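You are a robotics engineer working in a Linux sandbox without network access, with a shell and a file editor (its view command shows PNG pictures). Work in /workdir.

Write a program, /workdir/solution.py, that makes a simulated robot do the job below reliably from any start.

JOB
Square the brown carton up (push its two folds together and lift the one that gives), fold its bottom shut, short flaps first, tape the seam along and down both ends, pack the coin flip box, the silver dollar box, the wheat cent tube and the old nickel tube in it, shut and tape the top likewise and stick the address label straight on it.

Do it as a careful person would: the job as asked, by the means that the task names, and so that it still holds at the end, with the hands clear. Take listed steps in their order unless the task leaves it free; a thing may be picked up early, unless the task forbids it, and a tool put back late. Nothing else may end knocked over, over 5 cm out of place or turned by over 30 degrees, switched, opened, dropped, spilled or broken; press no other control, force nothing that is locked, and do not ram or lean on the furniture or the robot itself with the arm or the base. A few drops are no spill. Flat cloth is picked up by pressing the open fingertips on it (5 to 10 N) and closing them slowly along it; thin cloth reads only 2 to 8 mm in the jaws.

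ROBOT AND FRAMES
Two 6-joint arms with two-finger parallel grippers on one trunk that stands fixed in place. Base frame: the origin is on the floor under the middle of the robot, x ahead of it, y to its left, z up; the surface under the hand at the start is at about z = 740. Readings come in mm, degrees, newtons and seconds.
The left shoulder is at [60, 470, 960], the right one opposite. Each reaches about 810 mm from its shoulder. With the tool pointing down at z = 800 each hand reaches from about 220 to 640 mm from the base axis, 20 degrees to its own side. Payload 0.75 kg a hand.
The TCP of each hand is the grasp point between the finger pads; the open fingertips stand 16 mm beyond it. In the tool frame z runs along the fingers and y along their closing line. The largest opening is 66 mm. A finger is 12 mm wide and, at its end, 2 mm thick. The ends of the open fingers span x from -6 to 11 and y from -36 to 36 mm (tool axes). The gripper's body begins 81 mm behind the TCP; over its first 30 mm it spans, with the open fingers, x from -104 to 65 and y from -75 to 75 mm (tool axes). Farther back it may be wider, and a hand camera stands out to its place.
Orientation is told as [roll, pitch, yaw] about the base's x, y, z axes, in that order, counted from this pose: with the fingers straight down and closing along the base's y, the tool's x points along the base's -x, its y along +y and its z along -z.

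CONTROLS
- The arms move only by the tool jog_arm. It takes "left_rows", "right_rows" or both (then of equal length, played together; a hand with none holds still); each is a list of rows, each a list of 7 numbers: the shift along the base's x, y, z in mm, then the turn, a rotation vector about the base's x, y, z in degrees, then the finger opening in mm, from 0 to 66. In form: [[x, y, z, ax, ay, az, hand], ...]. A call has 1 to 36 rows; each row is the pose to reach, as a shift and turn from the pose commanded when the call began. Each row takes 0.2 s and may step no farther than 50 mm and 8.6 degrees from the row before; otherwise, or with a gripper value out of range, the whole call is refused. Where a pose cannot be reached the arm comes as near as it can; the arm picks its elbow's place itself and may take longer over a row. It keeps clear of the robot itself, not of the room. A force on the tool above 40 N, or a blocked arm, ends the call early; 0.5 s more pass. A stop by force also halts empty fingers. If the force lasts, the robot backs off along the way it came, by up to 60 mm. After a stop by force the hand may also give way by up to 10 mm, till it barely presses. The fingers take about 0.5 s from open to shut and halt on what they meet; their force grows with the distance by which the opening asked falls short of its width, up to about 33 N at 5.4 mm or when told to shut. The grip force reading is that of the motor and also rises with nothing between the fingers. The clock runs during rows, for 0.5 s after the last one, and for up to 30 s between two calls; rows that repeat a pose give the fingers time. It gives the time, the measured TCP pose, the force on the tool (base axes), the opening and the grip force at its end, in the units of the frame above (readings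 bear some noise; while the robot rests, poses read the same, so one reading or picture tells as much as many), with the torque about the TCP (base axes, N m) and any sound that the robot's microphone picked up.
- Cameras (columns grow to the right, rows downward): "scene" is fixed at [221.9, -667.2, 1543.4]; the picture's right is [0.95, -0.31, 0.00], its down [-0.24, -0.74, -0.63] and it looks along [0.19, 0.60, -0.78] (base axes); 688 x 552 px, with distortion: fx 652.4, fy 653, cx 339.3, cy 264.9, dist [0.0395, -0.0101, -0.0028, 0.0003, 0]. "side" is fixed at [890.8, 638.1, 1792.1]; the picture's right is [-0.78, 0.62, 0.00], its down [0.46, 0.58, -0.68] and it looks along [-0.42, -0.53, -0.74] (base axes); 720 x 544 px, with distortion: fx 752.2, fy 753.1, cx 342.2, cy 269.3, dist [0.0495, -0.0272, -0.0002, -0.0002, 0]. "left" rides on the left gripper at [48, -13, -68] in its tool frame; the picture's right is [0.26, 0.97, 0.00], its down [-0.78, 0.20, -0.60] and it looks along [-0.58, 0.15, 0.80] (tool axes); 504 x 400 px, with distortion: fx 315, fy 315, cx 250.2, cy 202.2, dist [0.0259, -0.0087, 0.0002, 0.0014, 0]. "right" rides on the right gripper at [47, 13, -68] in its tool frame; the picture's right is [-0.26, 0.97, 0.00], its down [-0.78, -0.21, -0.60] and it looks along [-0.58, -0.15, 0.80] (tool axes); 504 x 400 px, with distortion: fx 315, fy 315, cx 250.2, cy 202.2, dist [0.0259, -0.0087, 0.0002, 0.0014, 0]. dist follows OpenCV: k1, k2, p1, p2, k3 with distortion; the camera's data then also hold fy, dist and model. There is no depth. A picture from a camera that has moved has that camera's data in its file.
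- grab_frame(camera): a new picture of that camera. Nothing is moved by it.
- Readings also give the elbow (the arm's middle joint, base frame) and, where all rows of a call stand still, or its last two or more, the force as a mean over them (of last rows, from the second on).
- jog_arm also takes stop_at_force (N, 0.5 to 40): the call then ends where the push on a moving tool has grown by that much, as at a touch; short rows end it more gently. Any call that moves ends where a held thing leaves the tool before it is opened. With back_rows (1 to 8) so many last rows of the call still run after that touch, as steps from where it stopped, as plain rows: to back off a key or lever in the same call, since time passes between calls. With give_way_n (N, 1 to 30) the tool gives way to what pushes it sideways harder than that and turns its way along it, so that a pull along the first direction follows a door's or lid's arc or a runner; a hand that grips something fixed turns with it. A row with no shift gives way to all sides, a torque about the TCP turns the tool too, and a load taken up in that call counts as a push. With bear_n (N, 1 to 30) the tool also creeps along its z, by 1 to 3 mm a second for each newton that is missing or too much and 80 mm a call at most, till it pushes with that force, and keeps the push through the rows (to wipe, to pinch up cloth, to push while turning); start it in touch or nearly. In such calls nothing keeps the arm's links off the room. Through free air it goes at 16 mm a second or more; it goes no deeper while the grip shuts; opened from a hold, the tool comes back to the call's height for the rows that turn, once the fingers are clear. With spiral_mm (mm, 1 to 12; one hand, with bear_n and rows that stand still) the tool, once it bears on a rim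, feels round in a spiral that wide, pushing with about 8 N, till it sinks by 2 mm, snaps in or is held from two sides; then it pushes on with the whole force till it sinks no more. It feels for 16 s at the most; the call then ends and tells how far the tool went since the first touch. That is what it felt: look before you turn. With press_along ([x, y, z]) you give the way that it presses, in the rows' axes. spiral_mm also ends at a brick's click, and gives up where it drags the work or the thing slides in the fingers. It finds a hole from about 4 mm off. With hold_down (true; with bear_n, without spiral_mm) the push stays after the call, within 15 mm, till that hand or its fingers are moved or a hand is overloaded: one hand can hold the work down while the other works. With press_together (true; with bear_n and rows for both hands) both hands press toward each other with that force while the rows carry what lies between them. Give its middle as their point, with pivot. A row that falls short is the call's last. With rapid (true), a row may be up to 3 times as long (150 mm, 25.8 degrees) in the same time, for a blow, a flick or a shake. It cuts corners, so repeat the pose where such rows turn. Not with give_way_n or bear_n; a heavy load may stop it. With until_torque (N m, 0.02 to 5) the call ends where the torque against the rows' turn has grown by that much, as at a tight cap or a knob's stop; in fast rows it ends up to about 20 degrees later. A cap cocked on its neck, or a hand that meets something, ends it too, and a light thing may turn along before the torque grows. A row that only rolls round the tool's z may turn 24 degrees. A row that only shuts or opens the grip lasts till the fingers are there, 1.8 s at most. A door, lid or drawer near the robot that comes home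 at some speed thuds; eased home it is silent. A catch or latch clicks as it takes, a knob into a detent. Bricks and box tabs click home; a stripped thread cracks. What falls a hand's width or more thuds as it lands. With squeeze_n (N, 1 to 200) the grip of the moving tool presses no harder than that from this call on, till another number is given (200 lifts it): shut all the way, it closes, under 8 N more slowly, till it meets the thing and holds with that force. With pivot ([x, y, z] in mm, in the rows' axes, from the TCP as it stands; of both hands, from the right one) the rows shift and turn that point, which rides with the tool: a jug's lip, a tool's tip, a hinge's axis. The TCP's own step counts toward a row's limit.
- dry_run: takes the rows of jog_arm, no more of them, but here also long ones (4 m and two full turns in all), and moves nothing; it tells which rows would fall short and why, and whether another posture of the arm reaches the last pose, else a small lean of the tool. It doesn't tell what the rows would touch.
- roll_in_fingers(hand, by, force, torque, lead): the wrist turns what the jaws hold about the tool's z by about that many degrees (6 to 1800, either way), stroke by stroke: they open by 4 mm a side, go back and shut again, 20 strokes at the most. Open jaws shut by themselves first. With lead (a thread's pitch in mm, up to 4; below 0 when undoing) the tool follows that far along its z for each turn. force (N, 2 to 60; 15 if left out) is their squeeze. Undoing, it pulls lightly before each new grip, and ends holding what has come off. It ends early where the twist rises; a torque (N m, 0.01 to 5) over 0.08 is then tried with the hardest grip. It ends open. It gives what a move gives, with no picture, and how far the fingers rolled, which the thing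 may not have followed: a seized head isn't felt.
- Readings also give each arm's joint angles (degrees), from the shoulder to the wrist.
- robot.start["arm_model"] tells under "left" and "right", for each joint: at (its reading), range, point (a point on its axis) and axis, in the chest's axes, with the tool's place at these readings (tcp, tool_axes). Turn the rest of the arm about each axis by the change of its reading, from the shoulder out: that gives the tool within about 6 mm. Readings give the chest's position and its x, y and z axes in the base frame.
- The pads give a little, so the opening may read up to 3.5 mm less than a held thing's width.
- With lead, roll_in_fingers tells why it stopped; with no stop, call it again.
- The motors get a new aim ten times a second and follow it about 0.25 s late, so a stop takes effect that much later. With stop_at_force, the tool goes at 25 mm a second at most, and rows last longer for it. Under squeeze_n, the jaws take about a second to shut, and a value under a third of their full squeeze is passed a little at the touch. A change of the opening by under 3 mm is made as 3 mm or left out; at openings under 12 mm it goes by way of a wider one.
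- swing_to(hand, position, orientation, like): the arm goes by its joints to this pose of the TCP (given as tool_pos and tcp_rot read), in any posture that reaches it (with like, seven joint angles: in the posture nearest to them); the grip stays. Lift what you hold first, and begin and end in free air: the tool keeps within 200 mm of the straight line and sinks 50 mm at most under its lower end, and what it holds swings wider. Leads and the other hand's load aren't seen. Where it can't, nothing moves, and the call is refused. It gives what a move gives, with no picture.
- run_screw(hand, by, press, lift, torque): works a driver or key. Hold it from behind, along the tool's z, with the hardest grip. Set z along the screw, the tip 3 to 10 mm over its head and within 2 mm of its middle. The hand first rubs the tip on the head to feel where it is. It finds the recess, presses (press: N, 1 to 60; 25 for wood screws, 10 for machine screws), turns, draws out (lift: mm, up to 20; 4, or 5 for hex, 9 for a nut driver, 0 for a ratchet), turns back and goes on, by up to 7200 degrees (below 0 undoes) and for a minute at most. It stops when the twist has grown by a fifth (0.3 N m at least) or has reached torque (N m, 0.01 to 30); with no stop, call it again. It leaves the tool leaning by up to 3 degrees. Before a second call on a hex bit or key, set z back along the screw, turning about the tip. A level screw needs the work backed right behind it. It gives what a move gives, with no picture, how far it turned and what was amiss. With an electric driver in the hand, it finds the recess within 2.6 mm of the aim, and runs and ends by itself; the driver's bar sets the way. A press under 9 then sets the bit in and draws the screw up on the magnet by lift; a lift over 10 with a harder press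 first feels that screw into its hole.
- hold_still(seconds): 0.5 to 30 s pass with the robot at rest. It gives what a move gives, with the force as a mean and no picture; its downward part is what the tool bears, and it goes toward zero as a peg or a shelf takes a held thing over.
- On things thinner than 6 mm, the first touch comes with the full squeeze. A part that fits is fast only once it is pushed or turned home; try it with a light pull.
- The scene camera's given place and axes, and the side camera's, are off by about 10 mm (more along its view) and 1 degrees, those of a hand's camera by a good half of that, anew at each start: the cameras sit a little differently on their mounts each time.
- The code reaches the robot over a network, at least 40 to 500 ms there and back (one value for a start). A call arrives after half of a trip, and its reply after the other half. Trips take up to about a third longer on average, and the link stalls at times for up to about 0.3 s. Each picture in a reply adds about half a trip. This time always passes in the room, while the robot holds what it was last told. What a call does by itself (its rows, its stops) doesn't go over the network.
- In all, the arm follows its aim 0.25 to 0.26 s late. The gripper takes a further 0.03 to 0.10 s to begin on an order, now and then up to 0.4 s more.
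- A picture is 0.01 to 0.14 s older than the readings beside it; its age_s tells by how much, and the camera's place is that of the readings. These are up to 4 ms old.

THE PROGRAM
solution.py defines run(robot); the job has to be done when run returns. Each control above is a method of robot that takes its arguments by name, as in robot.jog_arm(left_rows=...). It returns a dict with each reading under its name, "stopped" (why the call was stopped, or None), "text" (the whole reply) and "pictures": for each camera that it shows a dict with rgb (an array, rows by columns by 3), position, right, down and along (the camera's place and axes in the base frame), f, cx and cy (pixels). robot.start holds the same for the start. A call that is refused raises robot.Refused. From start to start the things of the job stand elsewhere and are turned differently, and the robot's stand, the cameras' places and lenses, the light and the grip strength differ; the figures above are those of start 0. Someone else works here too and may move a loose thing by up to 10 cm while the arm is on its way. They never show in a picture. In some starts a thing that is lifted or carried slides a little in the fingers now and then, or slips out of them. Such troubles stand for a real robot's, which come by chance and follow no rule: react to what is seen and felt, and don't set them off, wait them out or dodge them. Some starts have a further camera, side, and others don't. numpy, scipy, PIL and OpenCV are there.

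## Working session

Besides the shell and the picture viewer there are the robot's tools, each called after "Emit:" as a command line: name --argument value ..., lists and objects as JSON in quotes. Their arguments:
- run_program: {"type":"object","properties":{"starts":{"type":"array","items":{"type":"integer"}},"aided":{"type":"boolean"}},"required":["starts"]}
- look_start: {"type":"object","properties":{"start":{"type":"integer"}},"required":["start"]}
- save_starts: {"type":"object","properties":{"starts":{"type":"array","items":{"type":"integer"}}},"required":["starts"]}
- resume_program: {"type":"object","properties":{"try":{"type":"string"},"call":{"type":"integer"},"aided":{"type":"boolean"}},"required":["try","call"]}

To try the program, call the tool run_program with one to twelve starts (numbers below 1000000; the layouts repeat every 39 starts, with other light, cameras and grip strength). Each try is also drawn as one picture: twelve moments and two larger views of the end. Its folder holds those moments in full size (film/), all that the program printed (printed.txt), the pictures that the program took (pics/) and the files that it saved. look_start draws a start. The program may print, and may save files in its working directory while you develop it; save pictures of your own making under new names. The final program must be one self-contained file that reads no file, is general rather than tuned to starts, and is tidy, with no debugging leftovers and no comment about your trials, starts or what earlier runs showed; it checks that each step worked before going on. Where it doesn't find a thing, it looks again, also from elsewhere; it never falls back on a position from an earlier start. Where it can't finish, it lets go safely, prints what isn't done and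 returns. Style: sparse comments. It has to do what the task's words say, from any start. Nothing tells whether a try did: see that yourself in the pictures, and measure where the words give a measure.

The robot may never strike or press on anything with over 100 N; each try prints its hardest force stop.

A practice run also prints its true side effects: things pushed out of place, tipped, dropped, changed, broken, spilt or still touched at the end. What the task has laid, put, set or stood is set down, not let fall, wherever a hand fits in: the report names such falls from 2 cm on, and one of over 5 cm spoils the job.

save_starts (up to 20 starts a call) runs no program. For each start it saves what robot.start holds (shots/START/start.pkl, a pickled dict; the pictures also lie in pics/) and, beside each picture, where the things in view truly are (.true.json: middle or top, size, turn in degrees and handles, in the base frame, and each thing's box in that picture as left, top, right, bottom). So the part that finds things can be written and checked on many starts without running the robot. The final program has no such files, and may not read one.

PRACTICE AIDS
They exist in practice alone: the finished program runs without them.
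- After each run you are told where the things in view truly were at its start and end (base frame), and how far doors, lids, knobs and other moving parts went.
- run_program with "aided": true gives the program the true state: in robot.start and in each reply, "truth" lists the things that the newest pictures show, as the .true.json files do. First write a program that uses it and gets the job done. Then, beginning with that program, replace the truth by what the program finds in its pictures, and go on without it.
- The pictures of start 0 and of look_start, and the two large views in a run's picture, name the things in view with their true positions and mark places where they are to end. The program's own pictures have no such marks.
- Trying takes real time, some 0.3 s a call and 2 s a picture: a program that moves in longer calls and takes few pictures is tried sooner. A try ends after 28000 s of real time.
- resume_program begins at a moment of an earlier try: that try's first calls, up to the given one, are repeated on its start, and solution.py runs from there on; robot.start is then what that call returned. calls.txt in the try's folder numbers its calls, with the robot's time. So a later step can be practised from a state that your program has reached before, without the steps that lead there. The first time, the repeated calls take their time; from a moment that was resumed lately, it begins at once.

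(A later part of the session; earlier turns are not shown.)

```bash
cd /workdir; cat src/e_plan.py src/f_job.py
```

```text
# ---------------------------------------------------------------- where to work

def strain(eases):
    """Cost of a choice, from how comfortable each of its parts is."""
    return sum((1 - ease) ** 2 + 3 * (ease < 0) for ease in eases)


def cheapest(choices, parts, bias=lambda choice: 0):
    """The choice of least strain and bias, and the ease of its tightest part."""
    best, least, tightest = None, np.inf, -1
    for choice in sorted(choices, key=bias):
        cost, eases = bias(choice), []
        if cost >= least:
            break
        for ease in parts(choice):
            eases.append(min(ease, 1))
            cost += strain(eases[-1:])
            if cost >= least:
                break
        else:
            best, least, tightest = choice, cost, min(eases)
    return best, tightest


def upright_flaps(place, height):
    return Box(np.r_[place[:3], 90, 0, 0, 0, 0], height)


def sheet_outline(pose):
    return level(pose, TABLE + 4) + outline((-185, 185), (-123, 123), 0, 30)[:, 0] @ about(2, pose[2]).T


class Planner(Rig):
    """Knows where things are, and chooses where and how the arms can work among them."""

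    def __init__(self, robot):
        super().__init__(robot)
        self.places = {}

    def put(self, name, pose):
        self.places[name] = pose
        foot, turn = level(pose, TABLE), about(2, pose[2])
        if name == 'leaflet':
            axes = turn @ about(1, 30)
            self.things[name] = [Block(foot + axes @ vec(70, 0, 140), axes, vec(70, 212, 170))]
        elif name in GOODS:
            self.things[name] = [block(level(pose, pose[3]), pose[2], pose[4:])]
        elif name in FOOTPRINTS:
            self.things[name] = [block(foot + turn @ vec(x, y, 0), pose[2], size) for x, y, size in FOOTPRINTS[name]]

    def footing(self, points):
        """How far points lie behind the table's front edge."""
        edge = self.places['table edge']
        return (points - level(edge)) @ heading(edge[2])

    def closing_eases(self, box):
        left, right = self.arms
        around = box.at(0, 0, TABLE + 4 - box.height) + outline((-113, 113), (-78, 78), 0, 40)[:, 0] @ about(2, box.azimuth).T
        yield self.gaps(around, ('table', 'carton')).min() / 25
        yield min(self.footing(box.at(65, -75)) / 15, self.footing(box.at(110, -75)) / 50 + 1)
        pinch, bend, meet, _, press = near_flap_ways(box)
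        yield self.ease(left, pinch + bend[-1:])
        pinch, bend = far_flap_ways(box)
        yield self.ease(left, pinch + bend[::5] + side_hold_ways(box, bend[-1])[::2])
        yield self.ease(right, meet[::2] + press[-1:])
        for flap in (box.left, box.right):
            pinch, bend = short_fold_ways(box, flap)
            yield self.ease(right, pinch + bend[4::6] + crease_ways(box, flap)[0][::3])
        runs = tape_ways(box, GUN_GRIP)
        yield self.ease(right, runs[0] + runs[1][::3] + runs[2][::2] + runs[4], -1, ('carton', 'gun'),
                        held=gun_balls(GUN_GRIP))

    def flipping_eases(self, box):
        yield self.gaps(np.array([box.at(end, -215, TABLE + 88 - box.height) for end in (-110, 110)]), ['carton']).min() / 20
        yield self.footing(box.at(30, -85)) / 15
        for arm, ways in zip(self.arms, flip_ways(box)):
            yield self.ease(arm, ways[::3])

    def labelling(self, box):
        return cheapest((40, 35, 45, 30, 50), lambda dip: [self.ease(self.left, labelling_ways(box, dip))],
                        lambda dip: abs(dip - 40) / 200)

    def work_place(self):
        """Where the carton is to stand: x, y and the azimuth of its left end."""
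        def parts(place):
            high, low = upright_flaps(place, UPSIDE_DOWN), upright_flaps(place, UPRIGHT)
            yield from self.closing_eases(high)
            yield from self.flipping_eases(high)
            yield from self.closing_eases(low)
            yield self.labelling(low)[1]
            self.things['carton'] = [low.block]
            for name in GOODS:
                if norm(self.places[name][:2] - low.at(110)[:2]) < 200:
                    yield max(self.grasp(arm, name, self.places[name])[1] for arm in self.arms)

        kept = self.things['carton']
        best = cheapest(lattice(range(368, 490, 15), range(-231, -70, 15), range(112, 139, 5)), parts,
                        lambda place: norm((place - vec(428, -156, 122)) / vec(300, 300, 60)))
        self.things['carton'] = kept
        return best

    def squaring(self, pose):
        """How the left hand leans for squaring the flat carton where it lies, and the ease of that."""
        a = heading(pose[2])
        fold = level(pose, TABLE + 3) - 193 * a

        def parts(lean):
            for arm, ways in zip(self.arms, opening_ways(fold, fold + 228 * a, pose[2], lean)):
                yield self.ease(arm, ways[:14:3] + ways[-3:])

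        return cheapest([(pose[2] + turn, tilt) for turn in (0, 15, 30, 45) for tilt in (18, 26, 34)], parts,
                        lambda lean: abs(lean[0] - pose[2] - 12) / 100 + (lean[1] - 18) / 100)

    def standing_up(self, pose, place):
        """How the right hand is turned for standing the carton up, and the ease of that."""
        def parts(twist):
            reach, carry = standing_ways(pose, upright_flaps(place, UPSIDE_DOWN), twist)
            yield self.ease(self.right, reach + carry)

        return cheapest(range(-30, 46, 15), parts, lambda twist: abs(twist) / 150)

    def squaring_place(self, pose, place):
        """Where to slide the flat carton so that both hands can square it and the right one can stand it up."""
        def parts(to):
            on_the_way = np.array([sheet_outline(pose + k * (to - pose)) for k in (0.25, 0.5, 0.75, 1)])
            free = self.gaps(on_the_way, ('table', 'carton')).min(1)
            yield min(free[-1] / 20, (free.min() - min(0, self.gaps(sheet_outline(pose), ('table', 'carton')).min()) + 3) / 10)
            a, t = heading(to[2]), heading(to[2] + 90)
            yield min(self.footing(level(to) + end * a - 25 * t) for end in (-195, 195)) / 25
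            yield self.squaring(to)[1]
            yield self.standing_up(np.r_[(level(to) - 75 * a)[:2], to[2], 88], place)[1]

        shifts = lattice(range(-165, 61, 15), range(-150, 181, 15), [0])
        return cheapest(pose + shifts, parts, lambda to: norm(to - pose) / 600 + 0.25 * (norm(to - pose) > 0))

    def grasp(self, arm, name, pose, tilts=None):
        """Azimuth and tilt for a grasp on a good, and its ease; the right hand leans as it must in the carton."""
        size, ignore = pose[4:], (name, 'table', 'board')
        tilts = tilts or ((0, 12, 24, 36) if arm is self.left else (25,))

        def parts(choice):
            way = good_grasp(pose, *choice)
            yield self.ease(arm, [way, shifted(way, 100 * Z)], ignore=[name])
            fingers = way.p + lattice([-4, 6], vec(-1, 1) * (way.width / 2 + 3), [14, -10]) @ way.R.T
            yield self.gaps(fingers, ignore).min() / 6

        turns = range(0, 360, 90 if abs(size[0] - size[1]) < 3 else 180)
        return cheapest([(pose[2] + turn, tilt) for turn in turns for tilt in tilts], parts,
                        lambda choice: choice[1] / 150)

    def handover_place(self, name, tilt):
        """Where the left hand can set a good down for the right one."""
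        board, size = self.places['board'], self.places[name][4:]

        def pose_at(spot):
            inside = (abs((level(spot) - level(board)) @ about(2, board[2]))[:2] < (110, 85)).all()
            return np.r_[spot, TABLE + 8 * inside, size]

        def parts(spot):
            pose = pose_at(spot)
            rim = level(pose, pose[3] + 5) + outline(size[0] * vec(-.5, .5), size[1] * vec(-.5, .5), 0, 20)[:, 0] @ about(2, pose[2]).T
            yield min(self.footing(rim).min() / 15, self.gaps(rim, ('table', 'board', name)).min() / 18)
            beyond = (abs((rim - level(board)) @ about(2, board[2]))[:, :2] - (110, 85)).max(1)
            yield 1 - beyond.max() / 10 if pose[3] > TABLE else beyond.min() / 12
            yield self.grasp(self.right, name, pose)[1]
            yield self.grasp(self.left, name, pose, [tilt])[1]

        spot, ease = cheapest(lattice(range(240, 520, 20), range(-80, 200, 20), range(20, 121, 20)), parts,
                              lambda spot: norm((spot - vec(320, 50, 66)) / vec(900, 900, 300)))
        return pose_at(spot), ease


FOOTPRINTS = {'gun': ((9, 0, (128, 24, 45)), (128, 24, (110, 110, 58)), (210, -15, (74, 62, 56))),
              'feeder': ((14, 0, (142, 120, 76)),), 'board': ((0, 0, (220, 170, 8)),),
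              'carton': ((0, 0, (370, 246, 14)),)}
# ---------------------------------------------------------------- finding things

PARKED = {'left': vec(-8, -9, 89, -3, 85, 70), 'right': vec(-17, -27, 116, 13, 70, -110)}
SURVEY = {
    'left': ((-43, -27, 137, -70, 31, 95), (-20, 28, 82, -64, 74, 41), (-2, 30, 80, -59, 74, 63),
             (-4, 18, 71, -65, 62, -85), (-7, -21, 107, -46, 89, -43), (-58, 17, 93, 68, 52, -57),
             (-61, -3, 121, 37, 72, -8), (-58, 5, 89, 50, 60, 118), (-55, 7, 92, 45, 29, 127)),
    'right': ((47, 20, 85, -39, 86, 30), (61, 18, 78, -37, 96, 37), (0, 20, 66, 35, 87, 52),
              (-14, -15, 105, 0, 100, 0), (-12, 10, 138, -43, -73, 129), (51, 20, 115, 43, -52, 48),
              (27, 14, 90, -29, 25, -85), (-3, 28, 81, 67, 90, -40), (-28, -6, 120, 25, 100, -33),
              (3, -33, 142, 61, 46, -101))}

# Each thing's shape, the lowest and highest x, y and azimuth to try, the steps between, and the least match.
Sought = namedtuple('Sought', 'shape low high step least')
SOUGHT = {'table edge': Sought(lying(TABLE_EDGE), (100, 0, -8), (400, 0, 8), (4, 1, .5), 15),
          'leaflet': Sought(lying(LEAFLET), (480, -520, -40), (860, 150, 40), (12, 16, 4), 20),
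          'carton': Sought(lying(FLAT), (280, -460, -140), (660, 60, -40), (10, 10, 4), 7),
          'gun': Sought(lying(GUN, 769), (180, -820, -70), (660, -250, 100), (14, 14, 10), 15),
          'feeder': Sought(lying(FEEDER), (400, -120, -70), (780, 420, 70), (10, 10, 10), 15),
          'board': Sought(lying(BOARD), (230, -80, 0), (600, 460, 172), (14, 14, 8), 10)}
for good, (colour, size) in GOODS.items():
    SOUGHT[good] = Sought(lying(parcel(colour, size)), (180, -180, 0, 745), (640, 500, 160, 745), (12, 12, 20, 4), 14)


class Finder(Planner):
    def __init__(self, robot):
        super().__init__(robot)
        self.fixed_cameras = [name for name in robot.start['pictures'] if name not in ('left', 'right')]
        self.fixes, self.woods = {}, {}

    def picture(self, name):
        return self.corrected(View(name, self.call('grab_frame', camera=name)['pictures'][name], self))

    def corrected(self, view):
        view.eye, view.axes = view.placed(self.fixes.get(view.name, np.zeros(12)))
        view.wood = self.woods.get(view.name, view.wood)
        return view

    def pictures(self, *arms):
        return [self.picture(name) for name in [arm.name for arm in arms] + self.fixed_cameras]

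    def park(self, *arms):
        for arm in arms or self.arms:
            if abs(arm.goal - PARKED[arm.name]).max() > 1:
                self.travel(arm, PARKED[arm.name], rest=2)

    def survey(self):
        """Shows the table to the cameras from many sides, calibrates arms and cameras by it and finds the things."""
        self.things['unseen'] = [block(vec(600, 0, TABLE), 0, (800, 1800, 100))]
        self.put('leaflet', vec(560, -200, 0))
        self.things['leaflet'] = [b._replace(half=b.half + 240 * Y) for b in self.things['leaflet']]
        for arm in self.arms:
            self.swing(arm, arm.goal + vec(0, -2, 1, 0, 0, 0))
        self.park()
        views = self.pictures(*self.arms)
        for arm in self.arms:
            for posture in SURVEY[arm.name]:
                self.travel(arm, vec(*posture), rest=2)
                views.append(self.picture(arm.name))
            views += self.pictures()
            self.park(arm)
        tracks = feature_tracks(views)
        self.calibrate(views, tracks)
        tops = []
        for name, height in (('feeder', 815), ('coin flip box', 788), ('silver dollar box', 774)):
            found = self.seek(name, views)
            tops += [level(found.pose, height)] * int(found.match > SOUGHT[name].least)
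        self.calibrate(views, tracks, tops)
        for arm in self.arms:
            arm.offset = self.fixes[arm.name][:6]
            arm.goal = arm.goal + arm.offset
        missing = [name for name in SOUGHT if not self.recognise(name, views)]
        for name in missing:
            self.locate(name, near=False)
        del self.things['unseen']

    def calibrate(self, views, tracks, tops=()):
        self.fixes = calibrate(views, tracks, tops)
        if 'left' not in self.fixes or 'right' not in self.fixes:
            raise Failed('a hand camera could not be calibrated')
        table = lattice(range(350, 600, 10), range(-600, 300, 10), [TABLE])
        for name in {view.name for view in views}:
            own = [self.corrected(view) for view in views if view.name == name]
            self.woods[name] = np.median(np.vstack([v.rgb[v.pixels(table)][v.clear[v.pixels(table)] > 0] for v in own]), 0)
        for view in views:
            self.corrected(view).cache = {key: view.cache[key] for key in view.cache if not isinstance(key, tuple)}

    def seek(self, name, views, reach=None):
        shape, low, high, step, _ = SOUGHT[name]
        low, high, step = np.array([low, high, step], float)
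        if reach:
            low[:2], high[:2] = self.places[name][:2] - reach, self.places[name][:2] + reach
        return search(views, shape, lattice(*map(np.arange, low, high + step / 2, step)), 0.6 * step)

    def recognise(self, name, views, reach=None):
        found = self.seek(name, views, reach)
        if found.match < SOUGHT[name].least:
            return False
        self.put(name, np.r_[found.pose, GOODS[name][1]] if name in GOODS else found.pose)
        return True

    def view_from(self, arm, target, turn=0, distance=380):
        """A picture of a point by a hand's camera, from the side of its own shoulder or turned from there."""
        facing = azimuth_of(target - arm.shoulder) + turn

        def way(choice):
            return looking(arm, target, distance + choice[2], facing + choice[0], choice[1])

        def parts(choice):
            yield self.ease(arm, [way(choice)], ignore=(), fingers=True, held=arm.held)
            yield self.room(arm, arm.solve(*way(choice)[:2])[None], arm.width)[0] / 30 if slack(arm.solve(*way(choice)[:2])) > 0 else -1

        choice, ease = cheapest(lattice(range(-40, 41, 10), (35, 45, 55, 65), (0, 60, 120)), parts,
                                lambda c: abs(c[0]) / 100 + abs(c[1] - 52) / 100 + c[2] / 400)
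        if ease <= 0:
            return []
        self.travel(arm, way(choice), rest=2)
        return [self.picture(arm.name)]

    def looks(self, target, arms, distance=380):
        """Views of a point, more and from further sides each time that they are asked for."""
        views = []
        for turns, farther in (((-22, 22), 0), ((50, -50), 100), ((0, 75), 200)):
            for arm in arms:
                for turn in turns if arm is arms[-1] else turns[1:]:
                    views += self.view_from(arm, target, turn * arm.side, distance + farther)
            views += self.pictures()
            yield views

    def locate(self, name, near=True):
        sought = SOUGHT[name]
        target = level(self.places[name] if near else np.mean([sought.low, sought.high], 0), TABLE + 20)
        arm = self.left if target[1] > 0 else self.right
        for i, views in enumerate(self.looks(target, [arm], 420)):
            if self.recognise(name, views, 130 if near and i == 0 else None):
                return self.places[name]
        raise Failed(f'the {name} is not to be seen')

    def still_there(self, name, *arms):
        """Looks from where the hands are, and tells whether a thing lies where it was seen last."""
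        before = self.places[name]
        if not self.recognise(name, self.pictures(*arms), 130):
            self.locate(name)
            return False
        now = self.places[name]
        return norm(now[:2] - before[:2]) < 12 and abs(wrap(now[2] - before[2], 90 if name in GOODS else 360)) < 8

    def see_sleeve(self, near):
        """The pose of the opened carton that lies on its side."""
        self.things['carton'] = [block(level(near, TABLE), near[2], (330, 250, 160))]
        grid = np.r_[near[:3], 0] + lattice(range(-50, 51, 10), range(-50, 51, 10), range(-12, 13, 4), range(8, 125, 6))
        for views in self.looks(level(near, TABLE + 75), self.arms, 430):
            found = search(views, sleeve, grid, (6, 6, 2.5, 4))
            if found.match > 8:
                x, y, azimuth, shear = found.pose
                self.things['carton'] = [block(vec(x, y, TABLE) + 75 * cos(shear) * heading(azimuth), azimuth,
                                               (224 + 150 * abs(cos(shear)), 246, 4 + 150 * sin(shear)))]
                return found.pose
        raise Failed('the opened carton is not to be seen')

    def see_box(self, expected, arms=None):
        """The standing carton, sought round the place where it should be and with the flaps that it should have."""
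        self.things['carton'] = [expected.block]
        for i, views in enumerate(self.looks(expected.at(0, 0, -10), arms or self.arms)):
            found = fit_box(views, expected, 50 + 50 * i)
            if found.match > 8:
                self.box = Box(found.pose, expected.height)
                self.things['carton'] = [self.box.block]
                self.views = views
                return self.box
        raise Failed('the carton is not to be seen')


def fit_box(views, expected, reach):
    shape = standing(expected.height)
    shifts = np.arange(-reach, reach + 1, 10)
    grid = expected.pose + lattice(shifts, shifts, np.arange(-reach, reach + 1, 10) / 2, *[[0]] * 5)
    pose = search(views, shape, grid, (6, 6, 3, 3, 4, 4, 4, 4), keep=2).pose
    for i in range(4, 8):
        scan = np.tile(pose, (64, 1))
        scan[:, i] = np.linspace(-30, 159, 64)
        pose = scan[scores(views, shape, scan, 2).argmax()]
    return search(views, shape, pose[None], (2, 2, 1, 1.5, 2, 2, 2, 2), keep=1)
```

```bash
cd /workdir; cat src/b_see.py src/c_fit.py; cat dev/dev.py
```

```text
# ---------------------------------------------------------------- cameras

class View:
    """An undistorted picture, where it was taken from, and where the arms were."""

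    BINS = 12

    def __init__(self, name, picture, rig):
        self.name = name
        self.K = np.array([[picture['f'], 0, picture['cx']], [0, picture.get('fy', picture['f']), picture['cy']], [0, 0, 1]])
        self.rgb = cv2.undistort(np.ascontiguousarray(picture['rgb']), self.K, vec(*picture.get('dist', [0] * 5)))
        self.size = vec(*self.rgb.shape[1::-1])
        self.arm = next((arm for arm in rig.arms if arm.name == name), None)
        self.postures = {arm: (arm.read, arm.opening) for arm in rig.arms}
        u, _, v = np.linalg.svd(np.stack([picture[k] for k in ('right', 'down', 'along')], 1))
        self.base = self.arm.read_pose if self.arm else (vec(*picture['position']), np.eye(3))
        self.mount = (picture['position'] - self.base[0]) @ self.base[1], self.base[1].T @ u @ v
        self.eye, self.axes = self.placed(np.zeros(12))
        self.wood = vec(190, 145, 100)
        self.cache = {}

    def placed(self, fix):
        """The camera's pose, given six joint offsets and the shift and turn of its mount."""
        p, R = self.arm.links(self.postures[self.arm][0] + fix[:6])[:2] if self.arm else self.base
        return p + R @ (self.mount[0] + fix[6:9]), R @ turned(fix[9:]) @ self.mount[1]

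    def pixels(self, points):
        """Columns and rows of points; those outside the picture fall on its border."""
        y = (points - self.eye) @ (self.axes @ self.K.T)
        uv = np.where(y[..., 2:] > 20, y[..., :2] / np.maximum(y[..., 2:], 20), 0)
        uv = np.rint(np.clip(uv, 0, self.size - 1)).astype(np.int32)
        return uv[..., 1], uv[..., 0]

    @property
    def clear(self):
        """Pixels that no arm covers."""
        if 'clear' not in self.cache:
            mask = np.zeros(self.rgb.shape[:2], np.uint8)
            mask[6:-6, 6:-6] = 1
            for arm, (read, opening) in self.postures.items():
                if arm is self.arm:
                    p, R = arm.links(read + arm.offset)[:2]
                    for s in (-1, 1):
                        corners = [(x, s * (opening / 2 + y), z) for xs, ys, z in FINGER_OUTLINE for x in xs for y in ys]
                        y = (p + np.array(corners) @ R.T - self.eye) @ (self.axes @ self.K.T)
                        cv2.fillConvexPoly(mask, cv2.convexHull((y[:, :2] / np.maximum(y[:, 2:], 3)).astype(np.int32)), 0)
                    continue
                centres, radii = arm.balls(read + arm.offset, opening, loaded=False)
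                for y, r in zip((centres - self.eye) @ (self.axes @ self.K.T), radii):
                    if y[2] > r:
                        cv2.circle(mask, (y[:2] / y[2]).astype(int).tolist(), int(r * self.K[0, 0] / y[2]), 0, -1)
            self.cache['clear'] = cv2.erode(mask, np.ones((5, 5)))
        return self.cache['clear']

    def edges(self, blur):
        """How much more clearly than usual an edge runs through each pixel, in each of BINS directions."""
        if blur not in self.cache:
            if blur:
                maps = [cv2.GaussianBlur(m.astype(np.float32), (0, 0), blur) * blur ** 0.5 for m in self.edges(0)]
            else:
                image = cv2.GaussianBlur(np.log(self.rgb + np.float32(20)), (0, 0), 0.9) @ CONTRASTS
                gx, gy = (cv2.Sobel(image, cv2.CV_32F, 1 - i, i, scale=1 / 8) for i in (0, 1))
                xx, xy, yy = (gx * gx).sum(2), (gx * gy).sum(2), (gy * gy).sum(2)
                normals = [(float(sin(a)), float(cos(a))) for a in np.arange(self.BINS) * 180 / self.BINS]
                across = [np.sqrt(np.maximum(s * s * xx - 2 * s * c * xy + c * c * yy, 0)) for s, c in normals]
                grain, maps = np.median(across[0]), []
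                for i, e in enumerate(across):
                    sharp = np.maximum(e - 1.5 * across[i - self.BINS // 2] - 0.6 * cv2.GaussianBlur(e, (0, 0), 3)
                                       - 0.5 * grain, 0)
                    sharp = 100 * sharp / (sharp + 0.008)
                    maps.append((sharp - cv2.blur(sharp, (25, 25)) - 2) * self.clear)
            self.cache[blur] = np.clip(np.rint(maps), -127, 127).astype(np.int8)
        return self.cache[blur]

    def colour(self, name, blur):
        """How much of a colour there is round each pixel, from -25 to 75."""
        if (name, blur) not in self.cache:
            smooth = cv2.GaussianBlur(self.rgb, (0, 0), 0.8) / self.wood.astype(np.float32)
            mask = (COLOURS[name](*np.moveaxis(smooth, 2, 0)) * np.float32(100) - 25) * self.clear
            self.cache[name, blur] = cv2.GaussianBlur(mask, (0, 0), blur + 0.5).astype(np.int8)
        return self.cache[name, blur]


FINGER_OUTLINE = (((-7, 9), (-1, 3), 17), ((-13, 15), (-1, 9), -10), ((-31, 33), (-1, 23), -50))
CONTRASTS = np.array([[.33, 1, .5], [.34, -1, .5], [.33, 0, -1]], np.float32)
# Red, green and blue are taken relative to those of the table.
COLOURS = {'yellow': lambda r, g, b: (g > 1.15 * b) & (g > 0.97 * r) & (g > 0.55),
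           'purple': lambda r, g, b: (b > 1.6 * g) & (r > 0.97 * g) & (b > 0.5),
           'blue': lambda r, g, b: (b > 2.25 * r) & (b > 1.5 * g) & (g > 1.15 * r) & (b > 0.6),
           'red': lambda r, g, b: (r > 1.4 * g) & (b > 0.85 * g) & (b < 1.9 * g) & (r > 0.45),
           'orange': lambda r, g, b: (r > 1.15 * g) & (b < 0.75 * g) & (r > 0.35),
           'white': lambda r, g, b: (b > 1.3 * r) & (r > 0.75) & (g > r),
           'green': lambda r, g, b: (g > 1.15 * r) & (b < 1.35 * g) & (g < 0.95),
           'black': lambda r, g, b: (r < 0.55) & (g < 0.65)}


def feature_tracks(views):
    """Points seen in three or more views, as arrays of view, point and ray."""
    sift = cv2.SIFT_create(1500, contrastThreshold=0.015)
    rays, marks = [], []
    for view in views:
        keys, d = sift.detectAndCompute(cv2.cvtColor(view.rgb, cv2.COLOR_RGB2GRAY), view.clear)
        rays.append((np.array([k.pt for k in keys]) - 0.25 - view.K[:2, 2]) / np.diag(view.K)[:2])
        marks.append(np.sqrt(d / d.sum(1, keepdims=True)))
    parent = {}

    def root(key):
        while parent.setdefault(key, key) != key:
            key = parent[key]
        return key

    for i, a in enumerate(views):
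        for j, b in enumerate(views[:i]):
            alike = marks[i] @ marks[j].T
            best, rows = alike.argmax(1), np.arange(len(alike))
            second, first = np.sqrt(np.maximum(1 - np.partition(alike, -2, 1)[:, -2:], 0)).T
            ra = unit(np.c_[rays[i], np.ones(len(best))] @ a.axes.T)
            rb = unit(np.c_[rays[j][best], np.ones(len(best))] @ b.axes.T)
            skew = abs(np.cross(ra, rb) @ unit(a.eye - b.eye + 1e-6))
            good = np.flatnonzero((first < 0.78 * second) & (alike.argmax(0)[best] == rows) & (skew < 0.13))
            if len(good) >= 14:
                agree = cv2.findEssentialMat(rays[i][good], rays[j][best[good]], np.eye(3), cv2.RANSAC, 0.999, 0.004)[1]
                if agree is not None and agree.sum() >= 12:
                    for k in good[agree[:, 0] > 0]:
                        parent[root((i, k))] = root((j, best[k]))
    groups = {}
    for key in parent:
        groups.setdefault(root(key), []).append(key)
    tracks = [t for t in groups.values() if 3 <= len(t) == len({i for i, _ in t})]
    if len(tracks) < 80:
        raise Failed('too little is seen to calibrate the cameras')
    return [np.array(a) for a in zip(*[(i, n, rays[i][k]) for n, track in enumerate(tracks) for i, k in track])]


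def calibrate(views, tracks, tops=()):
    """Bundle adjustment for each camera's joint offsets and mount; tops are points of known height."""
    cam, point, ray = tracks
    names = sorted({v.name for v in views})
    slots = [slice(12 * names.index(v.name), 12 * names.index(v.name) + 12) for v in views]
    hand, fixed = (1, .25, .3, 2.2, 1.1, 1.6, 4, 4, 4, .6, .6, .6), (0,) * 6 + (12, 12, 12, 1, 1, 1)
    doubt = np.concatenate([hand if name in ('left', 'right') else fixed for name in names]) ** 2
    wobble = np.concatenate([vec(.6, .6, .6, .1, .1, .1) * (1 if v.arm else .1) for v in views]) ** 2
    focal = np.array([v.K[0, 0] for v in views])[cam]
    eyes, axes = np.array([v.eye for v in views]), np.array([v.axes for v in views])
    fix, count, n = np.zeros(len(doubt)), point.max() + 1, 6 * len(views)

    def summed(index, size, values):
        total = np.zeros((size,) + values.shape[1:])
        np.add.at(total, index, values)
        return total

    def apart(a, b):
        return np.r_[a[0] - b[0], turn_of(a[1] @ b[1].T)]

    d = unit(np.einsum('nij,nj->ni', axes[cam], np.c_[ray, np.ones(len(ray))]))
    off_ray = np.eye(3) - d[:, :, None] * d[:, None, :]
    points = np.linalg.solve(summed(point, count, off_ray) + 1e-7 * np.eye(3),
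                             summed(point, count, off_ray @ eyes[cam][..., None]))[..., 0]
    near = (abs(points - vec(550, -100, 830)) < vec(500, 800, 280)).all(1)
    for turn in range(32):
        if turn % 4 == 0:
            slope, at = np.zeros((n, len(fix))), fix
            model = [v.placed(fix[s]) for v, s in zip(views, slots)]
            for i, (v, s) in enumerate(zip(views, slots)):
                slope[6 * i:6 * i + 6, s] = np.transpose([apart(v.placed(fix[s] + e), model[i]) for e in np.eye(12) / 10]) * 10
            prior = np.linalg.inv(slope * doubt @ slope.T + np.diag(wobble))
        stray = np.concatenate([apart(pose, m) for pose, m in zip(zip(eyes, axes), model)]) + slope @ at
        fix = doubt * (slope.T @ prior @ stray)
        d = points[point] - eyes[cam]
        y = np.einsum('nji,nj->ni', axes[cam], d)
        depth = np.maximum(y[:, 2:], 30)
        error = (y[:, :2] / depth - ray) * focal[:, None]
        weight = (4 * near[point] / (1 + (norm(error) / max(0.7, 30 * 0.7 ** turn)) ** 2))[:, None, None]
        by_point = (np.swapaxes(axes[cam], 1, 2)[:, :2] - (y[:, :2] / depth)[..., None] * axes[cam][:, None, :, 2])
        by_point *= (focal[:, None] / depth)[..., None]
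        by_cam = np.concatenate([-by_point, np.cross(by_point, d[:, None]) * DEG], 2)
        cam_t, point_t = np.swapaxes(weight * by_cam, 1, 2), np.swapaxes(weight * by_point, 1, 2)
        own_point = summed(point, count, point_t @ by_point) + 1e-4 * np.eye(3)
        pull = summed(point, count, point_t @ error[..., None])[..., 0]
        for top in tops if turn > 16 else ():
            on = (norm((points - top)[:, :2]) < 30) & (abs(points[:, 2] - top[2]) < 8)
            own_point[on, 2, 2] += 0.5
            pull[on, 2] += 0.5 * (points[on, 2] - top[2])
        loose = np.linalg.inv(own_point)
        mixed = np.zeros((len(views), 6, count, 3))
        mixed[cam, :, point] = cam_t @ by_point
        mixed = mixed.reshape(n, count, 3)
        passed = np.einsum('api,pij->apj', mixed, loose).reshape(n, -1)
        normal = prior - passed @ mixed.reshape(n, -1).T
        for i, own in enumerate(summed(cam, len(views), cam_t @ by_cam)):
            normal[6 * i:6 * i + 6, 6 * i:6 * i + 6] += own
        step = -np.linalg.solve(normal, summed(cam, len(views), cam_t @ error[..., None]).ravel()
                                + prior @ stray - passed @ pull.ravel())
        points -= np.clip(np.einsum('pij,pj->pi', loose, pull + np.tensordot(step, mixed, 1)), -30, 30)
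        eyes, axes = eyes + step.reshape(-1, 6)[:, :3], turned(step.reshape(-1, 6)[:, 3:]) @ axes
    good = (norm(error) < 1.5) & near[point]
    support = {name: sum(good[cam == i].sum() for i, v in enumerate(views) if v.name == name) for name in names}
    return {name: fix[12 * i:12 * i + 12] for i, name in enumerate(names) if support[name] >= 25}
# ---------------------------------------------------------------- shapes

# Dots are points on edges with the edge's direction, plates a corner and two sides, spots points by colour.
Part = namedtuple('Part', 'dots plates spots', defaults=(np.zeros((0, 3, 3)), {}))


def line(*corners, pitch=12):
    dots = []
    for a, b in zip(np.array(corners, float), corners[1:]):
        n = max(2, round(norm(b - a) / pitch))
        dots += [(a + (k + 0.5) / n * (b - a), unit(b - a)) for k in range(n)]
    return np.array(dots)


def outline(x, y, z, pitch=12):
    return line(*[(x[i], y[j], z) for i, j in ((0, 0), (1, 0), (1, 1), (0, 1), (0, 0))], pitch=pitch)


def circle(centre, radius, count):
    return np.array([(centre + radius * heading(a), heading(a + 90)) for a in np.arange(count) * 360 / count])


def lattice(*ranges):
    return np.stack(np.meshgrid(*ranges, indexing='ij'), -1).reshape(-1, len(ranges)).astype(float)


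def cuboid(x, y, z, pitch=10):
    low, high = np.transpose([x, y, z]).astype(float)
    sides = np.diag(high - low)
    plates = [(corner, s * sides[i - 1], s * sides[i - 2]) for i in range(3) for corner, s in ((low, 1), (high, -1))]
    uprights = [line((a, b, z[0]), (a, b, z[1]), pitch=pitch) for a in x for b in y]
    return Part(np.vstack([outline(x, y, h, pitch) for h in z] + uprights), np.array(plates))


def lying(part, height=TABLE):
    """The shape of a part that rests on something; its pose is x, y, azimuth and, if given, height."""
    return lambda pose: [(part, np.c_[pose[:, :2], pose[:, 3] if pose.shape[1] > 3 else np.full(len(pose), height)],
                          about(2, pose[:, 2]))]


def evidence(views, shape, poses, blur, rough=False):
    """For each pose and each dot or spot of a shape: the support summed over the views, and how many see it."""
    points, ways, plates, colours = [], [], [], []
    for part, p, R in shape(poses):
        dots = part.dots[::4 if rough else 1]
        turn = np.swapaxes(R, 1, 2)
        points.append(p[:, None] + dots[:, 0] @ turn)
        ways.append(dots[:, 1] @ turn)
        plates.append(part.plates @ turn[:, None] + vec(1, 0, 0)[:, None] * p[:, None, None])
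        colours += [(name, p[:, None] + spots @ turn) for name, spots in part.spots.items()]
    points = np.concatenate(points + [spots for _, spots in colours], 1, dtype=np.float32)
    ways, plates = np.concatenate(ways, 1, dtype=np.float32), np.concatenate(plates, 1, dtype=np.float32)
    opaque = plates.shape[1] and not rough
    if opaque:
        normal = unit(np.cross(plates[:, :, 1], plates[:, :, 2]))
        gauge = np.concatenate([plates[:, :, 1:] / norm(plates[:, :, 1:])[..., None] ** 2, normal[:, :, None]], 2)
        origin = (gauge @ plates[:, :, 0, :, None])
        a, b, h = np.moveaxis(gauge @ np.swapaxes(points, 1, 2)[:, None] - origin, 2, 0)
    support, seen = np.zeros((2,) + points.shape[:2], np.float32)
    n = ways.shape[1]
    for view in views:
        rows, columns = view.pixels(points)
        shown = view.clear[rows, columns]
        if not shown.any():
            continue
        if opaque:
            ea, eb, eh = np.moveaxis(gauge @ view.eye.astype(np.float32)[:, None] - origin, 2, 0)
            t = h / (h - eh + 1e-6)
            shown = shown * ~((t > 0) & (t < 1) & (abs(h) > 2.2) & (abs(a + t * (ea - a) - 0.5) < 0.51)
                              & (abs(b + t * (eb - b) - 0.5) < 0.51)).any(1)
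        d = ways @ (view.axes @ view.K.T).astype(np.float32)
        angle = np.arctan2(d[..., 1] - rows[:, :n] * d[..., 2], d[..., 0] - columns[:, :n] * d[..., 2])
        bins = np.rint(angle * View.BINS / np.pi).astype(int) % View.BINS
        values, first = [view.edges(blur)[bins, rows[:, :n], columns[:, :n]]], n
        for name, spots in colours:
            span = slice(first, first + spots.shape[1])
            values.append(view.colour(name, blur)[rows[:, span], columns[:, span]])
            first = span.stop
        support += np.hstack(values) * shown
        seen += shown
    return support, seen


def scores(views, shape, poses, blur, rough=False):
    chunks = np.array_split(poses, len(poses) // (4000 if rough else 150) + 1)
    return np.concatenate([evidence(views, shape, chunk, blur, rough)[0].sum(1) for chunk in chunks])


def refine(views, shape, pose, spread, blurs=(4, 2, 2, 1, 1, 1, 1)):
    """Climbs to the pose near the given one that the views support best."""
    chance = np.random.default_rng(0)
    mean = pose
    for i, blur in enumerate(blurs):
        steps = chance.normal(size=(120, len(pose))) * (chance.random((120, len(pose))) < 0.6)
        tried = np.vstack([pose, mean, pose + steps * spread * 0.65 ** i])
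        score = scores(views, shape, tried, blur)
        order = np.argsort(-score)
        pose, mean = tried[order[0]], tried[order[:6]].mean(0)
    return pose, score.max()


Found = namedtuple('Found', 'pose score match')


def search(views, shape, grid, spread, keep=3):
    """The best pose of a shape, from the most promising ones of a grid; match is its mean support."""
    score, found = scores(views, shape, grid, 4, rough=True), []
    for _ in range(keep):
        seed = grid[score.argmax()]
        found.append(refine(views, shape, seed, vec(*spread)))
        score[(abs(grid - seed) <= 3 * vec(*spread)).all(1)] = -np.inf
    pose, total = max(found, key=lambda f: f[1])
    support, seen = evidence(views, shape, pose[None], 1)
    return Found(pose, total, support.sum() / max(seen.sum(), seen.size / 2))


def coloured(part, **spots):
    return part._replace(spots={name: np.array(points, float) for name, points in spots.items()})


def flat_carton():
    def at(u, v):
        return u, v, min(12.5, 12.5 + (u + 35) * 0.035)
    edges = [line(at(-185, v), at(-35, v), at(185, v)) for v in (-123, -48, 48, 123)]
    edges += [line(at(u, -123), at(u, 123)) for u in (-184, 184)]
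    edges += [line(at(u, 52 * s), at(u, 123 * s), pitch=8) for u in (-38, -32) for s in (-1, 1)]
    return Part(np.vstack(edges))


def tape_gun():
    """Its origin is the middle of the handle, x runs to the roll and z along the roll's axis."""
    handle = cuboid((-55, 73), (-10, 10), (-14, 14))
    hub = vec(128, 24, 25)
    rims = [circle(hub, 55, 28), circle(hub, 38, 24), circle(vec(233, -31.5, 25), 11, 6)]
    return coloured(handle._replace(dots=np.vstack([handle.dots] + rims)),
                    red=np.vstack([lattice(range(-45, 70, 12), [0], [14]), circle(hub, 26, 8)[:, 0]]),
                    orange=circle(hub, 47, 10)[:, 0], black=[(233, -31.5, 25)])


def label_feeder():
    """Its origin is under the middle of the label, x points into the feeder."""
    body = cuboid((-22, 85), (-60, 60), (0, 75), 20)
    return coloured(body._replace(dots=np.vstack([body.dots, outline((-57, 57), (-38, 38), 75, 5)])),
                    white=lattice((-52, -25, 0, 25, 52), (-34, 34), [75]),
                    black=np.vstack([lattice((-20, 10, 40, 70), (-49, 49), [75]), lattice([70], (-20, 20), [75])]))


def parcel(colour, size):
    """A cuboid good on its underside; the tubes have their colour in a stripe along x."""
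    x, y, z = size
    part = cuboid((-x / 2, x / 2), (-y / 2, y / 2), (0, z), 7)
    across = [0] if y < 30 < x else vec(-.36, 0, .36) * y
    return coloured(part, **{colour: lattice(np.linspace(-.4, .4, 12 // len(across)) * x, across, [z])})


def leaflet():
    def at(up, across):
        return up / 2, across, up * cos(30)
    return coloured(Part(line(at(0, -210), at(0, 210), at(306, 210), at(306, -210), at(0, -210), pitch=25)),
                    white=[at(up, s) for up in (10, 80, 150, 220, 296) for s in (-202, 202)]
                    + [at(up, s) for up in (8, 298) for s in range(-160, 161, 80)])


def panel(half, length, sides=(-1, 1), end=True):
    """A piece of card that runs along z from a crease on the x axis."""
    edges = [line((s * half, 0, 0), (s * half, 0, length)) for s in sides]
    edges += [line((-half, 0, length), (half, 0, length))] * end
    return Part(np.vstack(edges), np.array([[(-half, 0, 0), (2 * half, 0, 0), (0, 0, length)]], float))


def carton_parts(rim, axes, shear, angles, open_below):
    """Walls and flaps of the squared carton; rim is the middle of its upper creases."""
    parts, across = [], about(2, -shear)[..., 0]
    for i, (offset, facing) in enumerate(((110 * X, 180 - shear), (-110 * X, -shear),
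                                          (-75 * across, 180 + 0 * shear), (75 * across, 0 * shear))):
        p, R = rim + (axes @ offset[..., None])[..., 0], axes @ about(2, facing)
        down = R @ about(0, 180)
        wall, flap = PANELS[i // 2]
        hinge = p - R[..., 2] * (4 if i < 2 else 0)
        parts += [(wall, p, down), (flap, hinge, R @ about(0, -angles[:, i]))]
        parts += [(flap, p + 96 * down[..., 2], down)] * open_below
    return parts


def standing(height):
    """The shape of the carton with its upper creases at a height; its pose is that of a Box."""
    return lambda pose: carton_parts(np.c_[pose[:, :2], np.full(len(pose), height)], about(2, pose[:, 2]),
                                     pose[:, 3], pose[:, 4:], height > UPRIGHT)


def sleeve(pose):
    """The shape of the opened carton on its side; the pose is x, y and azimuth of the wall below, and the shear."""
    axes = about(2, pose[:, 2]) @ about(0, 90) @ about(2, 180)
    middle = np.c_[pose[:, :2], np.full(len(pose), TABLE + 2)] - 75 * (axes @ about(2, pose[:, 3]))[..., 0]
    return carton_parts(middle + 48 * axes[..., 2], axes, 180 - pose[:, 3], np.zeros((len(pose), 4)), True)


def wall_and_flap(half):
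    wall = panel(half, 96, sides=[1])
    return wall._replace(dots=np.vstack([wall.dots, line((-half, 0, 0), (half, 0, 0))])), panel(half - 3, 75)


UPSIDE_DOWN, UPRIGHT = 912.0, 838.0  # heights of the upper creases
PANELS = wall_and_flap(75), wall_and_flap(110)
FLAT, GUN, FEEDER, LEAFLET = flat_carton(), tape_gun(), label_feeder(), leaflet()
BOARD = coloured(Part(outline((-105, 105), (-80, 80), 8)), green=outline((-99, 99), (-74, 74), 8, 30)[:, 0])
TABLE_EDGE = Part(line((0, -600, 0), (0, 300, 0), pitch=8))
GOODS = {'old nickel tube': ('blue', (85, 28, 28)), 'wheat cent tube': ('red', (85, 28, 28)),
         'coin flip box': ('yellow', (70, 54, 40)), 'silver dollar box': ('purple', (54, 54, 26))}
"""development harness: logging, saving and resuming"""
import sys,pickle,os,time,cv2,numpy as np
sys.path.insert(0,'/workdir/dev')
import sol
from sol import *
np.set_printoptions(precision=1,suppress=True,linewidth=170)
OUT=open('out.txt','a',buffering=1)
def say(*a,**k): print(*a,file=OUT,**k)
sol.say=say
def pack(v):
    d=dict(v.__dict__); d['cache']={}; d['rgb']=cv2.imencode('.png',v.rgb)[1]; d['arm']=v.arm and v.arm.name; d['postures']={a.name:x for a,x in v.postures.items()}; return d
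def unpack(d,arms):
    v=View.__new__(View); v.__dict__.update(d); v.rgb=cv2.imdecode(d['rgb'],1); A={a.name:a for a in arms}; v.arm=A.get(d['arm']); v.postures={A[n]:x for n,x in d['postures'].items()}; v.cache={}; return v
class Dev(Job):
    n=0; t=0; truth={}
    def __init__(s,robot):
        super().__init__(robot); s.truth={}; s.shots=[]; s.cases=[]; s.note(robot.start)
    def note(s,r):
        for t in r.get('truth') or []: s.truth[t['name']]=dict(t,n=s.n)
        s.t=r.get('t',s.t)
    def call(s,control,**k):
        s.n+=1
        try: r=super().call(control,**k)
        except Exception as e: say(f'#{s.n} EXC',control,e); s.n-=0; raise
        s.note(r); s.reply=r
        if 'left_tool_pos' in r: s.last={k:v for k,v in r.items() if k not in('pictures','truth')}
        if r.get('stopped'): say(f'#{s.n} STOP',r['stopped'][:150])
        x=[l for l in r.get('text','').split('\n') if l and not l.startswith(('left_','right_','t:','chest','left joints','right joints','stopped','stops so far','heard'))]
        if x and control!='grab_frame': say(f'#{s.n} TEXT',*[l[:200] for l in x])
        return r
    def picture(s,name):
        v=super().picture(name); v.n=s.n; v.truth=s.reply.get('truth'); s.shots.append(pack(v)); return v
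    def state(s): return {k:v for k,v in s.__dict__.items() if k not in('robot','shots','reply','views')}
    def fresh(s,views): return {t['name']:t for v in views for t in v.truth or []}
    def recognise(s,name,views,reach=None):
        t0=time.time(); seek=s.seek; got=[]; s.seek=lambda *a:got.append(seek(*a)) or got[0]
        try: ok=super().recognise(name,views,reach)
        finally: del s.seek
        f=got[0]; tr=true_pose(name,s.fresh(views)); e=''
        if tr is not None: e=f.pose[:len(tr)]-tr; e[2]=wrap(e[2],90 if 'dollar' in name else 180 if name in GOODS or name=='board' else 360)
        s.cases.append(('thing',name,[v.n for v in views],f,tr))
        say(f'#{s.n} {name}',f.pose,'m%.0f'%f.match,'err',e,'' if ok else 'MISSED'); return ok
    def see_box(s,expected,arms=None):
        n=s.n
        try: b=super().see_box(expected,arms)
        finally: s.cases.append(('box',expected,[v['n'] for v in s.shots if v['n']>n]))
        say(f'#{s.n} box',b.pose,'m%.0f'%sol.LAST.match,box_error(b,s.fresh(s.views))); return b
    def see_sleeve(s,near):
        n=s.n
        try: return super().see_sleeve(near)
        finally:
            s.cases.append(('sleeve',near,[v['n'] for v in s.shots if v['n']>n])); T={k:t for k,t in s.truth.items() if t['n']>n}
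            say(f'#{s.n} true sleeve m%.0f'%sol.LAST.match,*[(T[k]['centre'],T[k]['yaw'],T[k]['tilt']) for k in T if k=='brown carton'],*[T[k]['now'] for k in T if k.endswith('wall')])
    def go(s,first=0,last=99):
        try:
            for i,step in enumerate(s.steps()):
                if first<=i<=last:
                    t0=time.time(); step(); s.save(str(i)); say(f'== {i} {step.__name__} done, real {time.time()-t0:.0f}')
        except Exception:
            import traceback; say(traceback.format_exc()[-900:])
        finally: s.dump()
    def save(s,name):
        pickle.dump(s.state(),open(f'st_{name}.pkl','wb')); say('SAVED',name,'call',s.n,'t',s.t,end=' ') 
    def dump(s): pickle.dump((s.state(),s.shots),open('log.pkl','wb'))
def load(run):
    st,shots=pickle.load(open(run+'/log.pkl','rb')); j=Dev.__new__(Dev); j.__dict__.update(st)
    views=[unpack(d,j.arms) for d in shots]
    for v in views: j.corrected(v)
    return j,views
class Fake:
    """stands in for the robot: goes where it is told"""
    Refused=RuntimeError
    def __init__(s,n): s.start=pickle.load(open(f'/workdir/shots/{n}/start.pkl','rb'))
def resume(robot,run,name):
    j=Dev.__new__(Dev); j.__dict__.update(pickle.load(open(f'/workdir/runs/{run}/st_{name}.pkl','rb'))); j.robot=robot; j.shots=[]; j.cases=[]; j.note(robot.start); j.reply=robot.start
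    for a in j.arms: a.take(robot.start)
    return j
def true_flat(j):
    T={k:t for k,t in j.truth.items() if t['n']==j.n}
    if 'brown carton' in T: t=T['brown carton']; return vec(*t['centre'][:2],t['yaw'])
    t=T['brown carton back wall']; c=np.array(t['centre']); a=unit(level(np.array(t['pivot'])-c)); return vec(*(c-150*a)[:2],azimuth_of(a))

_search=sol.search
def search_(*a,**k): sol.LAST=_search(*a,**k); return sol.LAST
sol.search=search_
def true_pose(name,T):
    def tr(n,d=0,dyaw=0,key='centre'):
        if n in T: t=T[n]; return vec(*(np.reshape(t[key],-1)+d*heading(t['yaw']+dyaw))[:2],t['yaw']+dyaw)
    if name in GOODS: return np.r_[tr(name,0,90*('tube' in name)),T[name]['foot_top_z'][0]] if name in T else None
    return {'carton':lambda:tr('brown carton',75),'gun':lambda:tr('red tape gun',key='handles'),'feeder':lambda:tr('address label',0,90),'board':lambda:tr('goods board'),'leaflet':lambda:tr('carton leaflet',-95,90)}.get(name,lambda:None)()
def box_error(b,T):
    o={}
    for k,t in T.items():
        if k.endswith(('bottom' if b.height>UPRIGHT else 'top')+' flap'):
            n=min(('left','right','near','far'),key=lambda n:norm(getattr(b,n).hinge-t['pivot'])); f=getattr(b,n); d=f.hinge-t['pivot']
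            o[n]=f"{n[0]}{t['now']:.0f}({d@b.along:.0f},{d@b.across:.0f},{d[2]:.0f})"
    return 'true '+' '.join(o[n] for n in('left','right','near','far') if n in o)
```

```bash
cd /workdir; ls runs/070_start0 runs/070_start0/film; tail -n 20 runs/070_start0/calls.txt | cut -c1-260; cat tools/o.sh; ls tools
```

```text
runs/070_start0:
calls.txt
film
film.png
log.pkl
out.txt
pics
printed.txt
solution.py
st_0.pkl
st_1.pkl
st_2.pkl

runs/070_start0/film:
00_0s.png
01_11s.png
02_27s.png
03_44s.png
04_52s.png
05_72s.png
06_85s.png
07_107s.png
08_144s.png
09_158s.png
10_192s.png
11_213s.png
67 156.0 s jog_arm
68 158.4 s jog_arm
69 163.7 s jog_arm
70 170.6 s jog_arm
71 176.9 s jog_arm
72 184.8 s jog_arm
73 186.0 s jog_arm
74 186.1 s grab_frame
75 188.6 s jog_arm
76 188.7 s grab_frame
77 191.8 s jog_arm
78 191.9 s grab_frame
79 192.0 s grab_frame
80 192.2 s grab_frame
81 200.2 s jog_arm
82 205.1 s jog_arm
83 206.3 s jog_arm
84 208.5 s jog_arm
85 209.9 s jog_arm
86 212.6 s jog_arm
for d in /workdir/runs/$1_*; do echo "--- $d"; tail -n ${2:-200} $d/out.txt | tr -s ' ' | cut -c1-200; done
ba.py
build.py
crop.py
design.py
dry.py
fitarm.py
gunview.py
hand.py
kp.py
lay.py
layouts.py
mont.py
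mosaic.py
o.sh
o2.sh
ortho.py
show.py
tfind.py
tplan.py
```

View /workdir/runs/070_start0/film/11_213s.png

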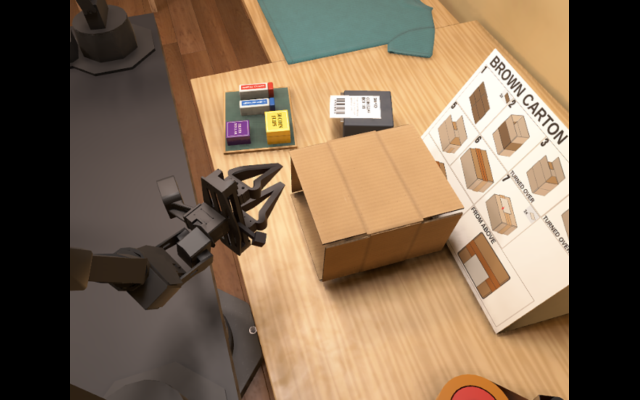

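```bash
cd /workdir; sh tools/o.sh 070 14; cat tools/mosaic.py tools/mont.py tools/show.py tools/crop.py | head -80; ls runs/070_start0/pics | tail -12
```

```text
--- /workdir/runs/070_start0
#80 true sleeve m20 ([442.0, -171.0, 742.0], -90.0, 0) 82.8 97.2 82.8
 sleeve [ 439.5 -170.3 -89.6 82.8]
SAVED 2 call 80 t 191.8 == 2 open_sheet done, real 79
Traceback (most recent call last):
 File "/workdir/dev/dev.py", line 58, in go
 t0=time.time(); step(); s.save(str(i)); say(f'== {i} {step.__name__} done, real {time.time()-t0:.0f}')
 ~~~~^^
 File "/workdir/dev/sol.py", line 1558, in stand_up
 self.pinch(right, reach)
 ~~~~~~~~~~^^^^^^^^^^^^^^
 File "/workdir/dev/sol.py", line 1498, in pinch
 raise Failed('the flap is not between the fingers')
sol.Failed: the flap is not between the fingers

import sys; sys.path.insert(0,'/workdir/dev')
import os; os.chdir('/tmp')
from dev import *
def mosaic(views,z,x=(180,800),y=(450,-800),s=1.):
    gx,gy=np.meshgrid(np.arange(x[1],x[0],-s),np.arange(y[0],y[1],-s),indexing='ij'); P=np.stack([gx,gy,gx*0+z],-1)
    st=[]
    for v in views:
        r,c=v.pixels(P); im=v.rgb[r,c].astype(np.float32); im[v.clear[r,c]==0]=np.nan; st.append(im.astype(np.float16))
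    st=np.sort(np.array(st),0); n=(~np.isnan(st)).sum(0)
    return np.nan_to_num(np.take_along_axis(st,(np.maximum(n-1,0)//2)[None],0)[0]).astype(np.uint8)
if __name__=='__main__':
    j,views=load('/workdir/runs/'+sys.argv[1]); cv2.imwrite('/workdir/v/a.jpg',mosaic(views,float(sys.argv[2]))[...,::-1])
    for k,t in j.truth.items(): print(k,{a:b for a,b in t.items() if a not in('name','box','n')})
import sys
from PIL import Image, ImageDraw
def mont(files, out, cols=3, scale=1.0, labels=None):
    ims=[Image.open(f).convert('RGB') if isinstance(f,str) else Image.fromarray(f) for f in files]
    w=int(max(i.width for i in ims)*scale); h=int(max(i.height for i in ims)*scale)
    rows=(len(ims)+cols-1)//cols
    M=Image.new('RGB',(w*cols,h*rows))
    for k,i in enumerate(ims):
        i=i.resize((int(i.width*scale),int(i.height*scale)),Image.LANCZOS)
        d=ImageDraw.Draw(i); t=labels[k] if labels else (files[k][-34:] if isinstance(files[k],str) else str(k))
        d.rectangle([0,0,6*len(t)+4,12],fill=(0,0,0)); d.text((2,0),t,fill=(255,255,0))
        M.paste(i,((k%cols)*w,(k//cols)*h))
    M.save(out,quality=88)
if __name__=='__main__':
    mont(sys.argv[4:],sys.argv[1],int(sys.argv[2]),float(sys.argv[3]))
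import sys,glob,os; sys.path.insert(0,'/workdir/tools')
from mont import mont
run=sorted(glob.glob('/workdir/runs/*'),key=os.path.getmtime)[-1] if len(sys.argv)<5 else glob.glob('/workdir/runs/'+sys.argv[4]+'*')[0]
f=[x for x in sorted(glob.glob(run+'/pics/*.png')) if not os.path.basename(x).startswith('000')]
os.path.exists('/workdir/v/a.jpg') and os.remove('/workdir/v/a.jpg')
sel=sys.argv[3] if len(sys.argv)>3 else ':'
if ':' in sel: f=eval('f['+sel+']')
else: f=[f[int(i)] for i in sel.split(',') if -len(f)<=int(i)<len(f)]
if f: mont(f,'/workdir/v/a.jpg',int(sys.argv[1]),float(sys.argv[2]),[os.path.basename(x) for x in f])
print(run)
if len(sys.argv)<5 and os.path.exists(run+'/out.txt'): print(open(run+'/out.txt').read())
import sys,glob,os,cv2,numpy as np
# crop.py cam x0 y0 x1 y1 scale cols [slice] [run]
cam=sys.argv[1]; x0,y0,x1,y1=map(int,sys.argv[2:6]); sc=float(sys.argv[6]); cols=int(sys.argv[7])
run=sorted(glob.glob('/workdir/runs/*'),key=os.path.getmtime)[-1] if len(sys.argv)<10 else glob.glob('/workdir/runs/'+sys.argv[9]+'*')[0]
os.path.exists('/workdir/v/a.jpg') and os.remove('/workdir/v/a.jpg')
f=[x for x in sorted(glob.glob(run+f'/pics/*_{cam}.png'),key=lambda x:int(os.path.basename(x).split('_')[0])) if not os.path.basename(x).startswith('000')]
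sel=sys.argv[8] if len(sys.argv)>8 else ':'
f=eval('f['+sel+']') if ':' in sel else [f[int(i)] for i in sel.split(',') if -len(f)<=int(i)<len(f)]
ims=[]
for x in f:
    im=cv2.resize(cv2.imread(x)[y0:y1,x0:x1],None,fx=sc,fy=sc,interpolation=cv2.INTER_CUBIC if sc>1 else cv2.INTER_AREA); cv2.putText(im,os.path.basename(x)[:-4],(2,12),0,.45,(0,255,255),1); ims.append(im)
while len(ims)%cols: ims.append(ims[0]*0)
cv2.imwrite('/workdir/v/a.jpg',np.vstack([np.hstack(ims[i:i+cols]) for i in range(0,len(ims),cols)]))
080_side.json
080_side.png
093_left.json
093_left.png
095_right.json
095_right.png
097_right.json
097_right.png
098_scene.json
098_scene.png
099_side.json
099_side.png
```

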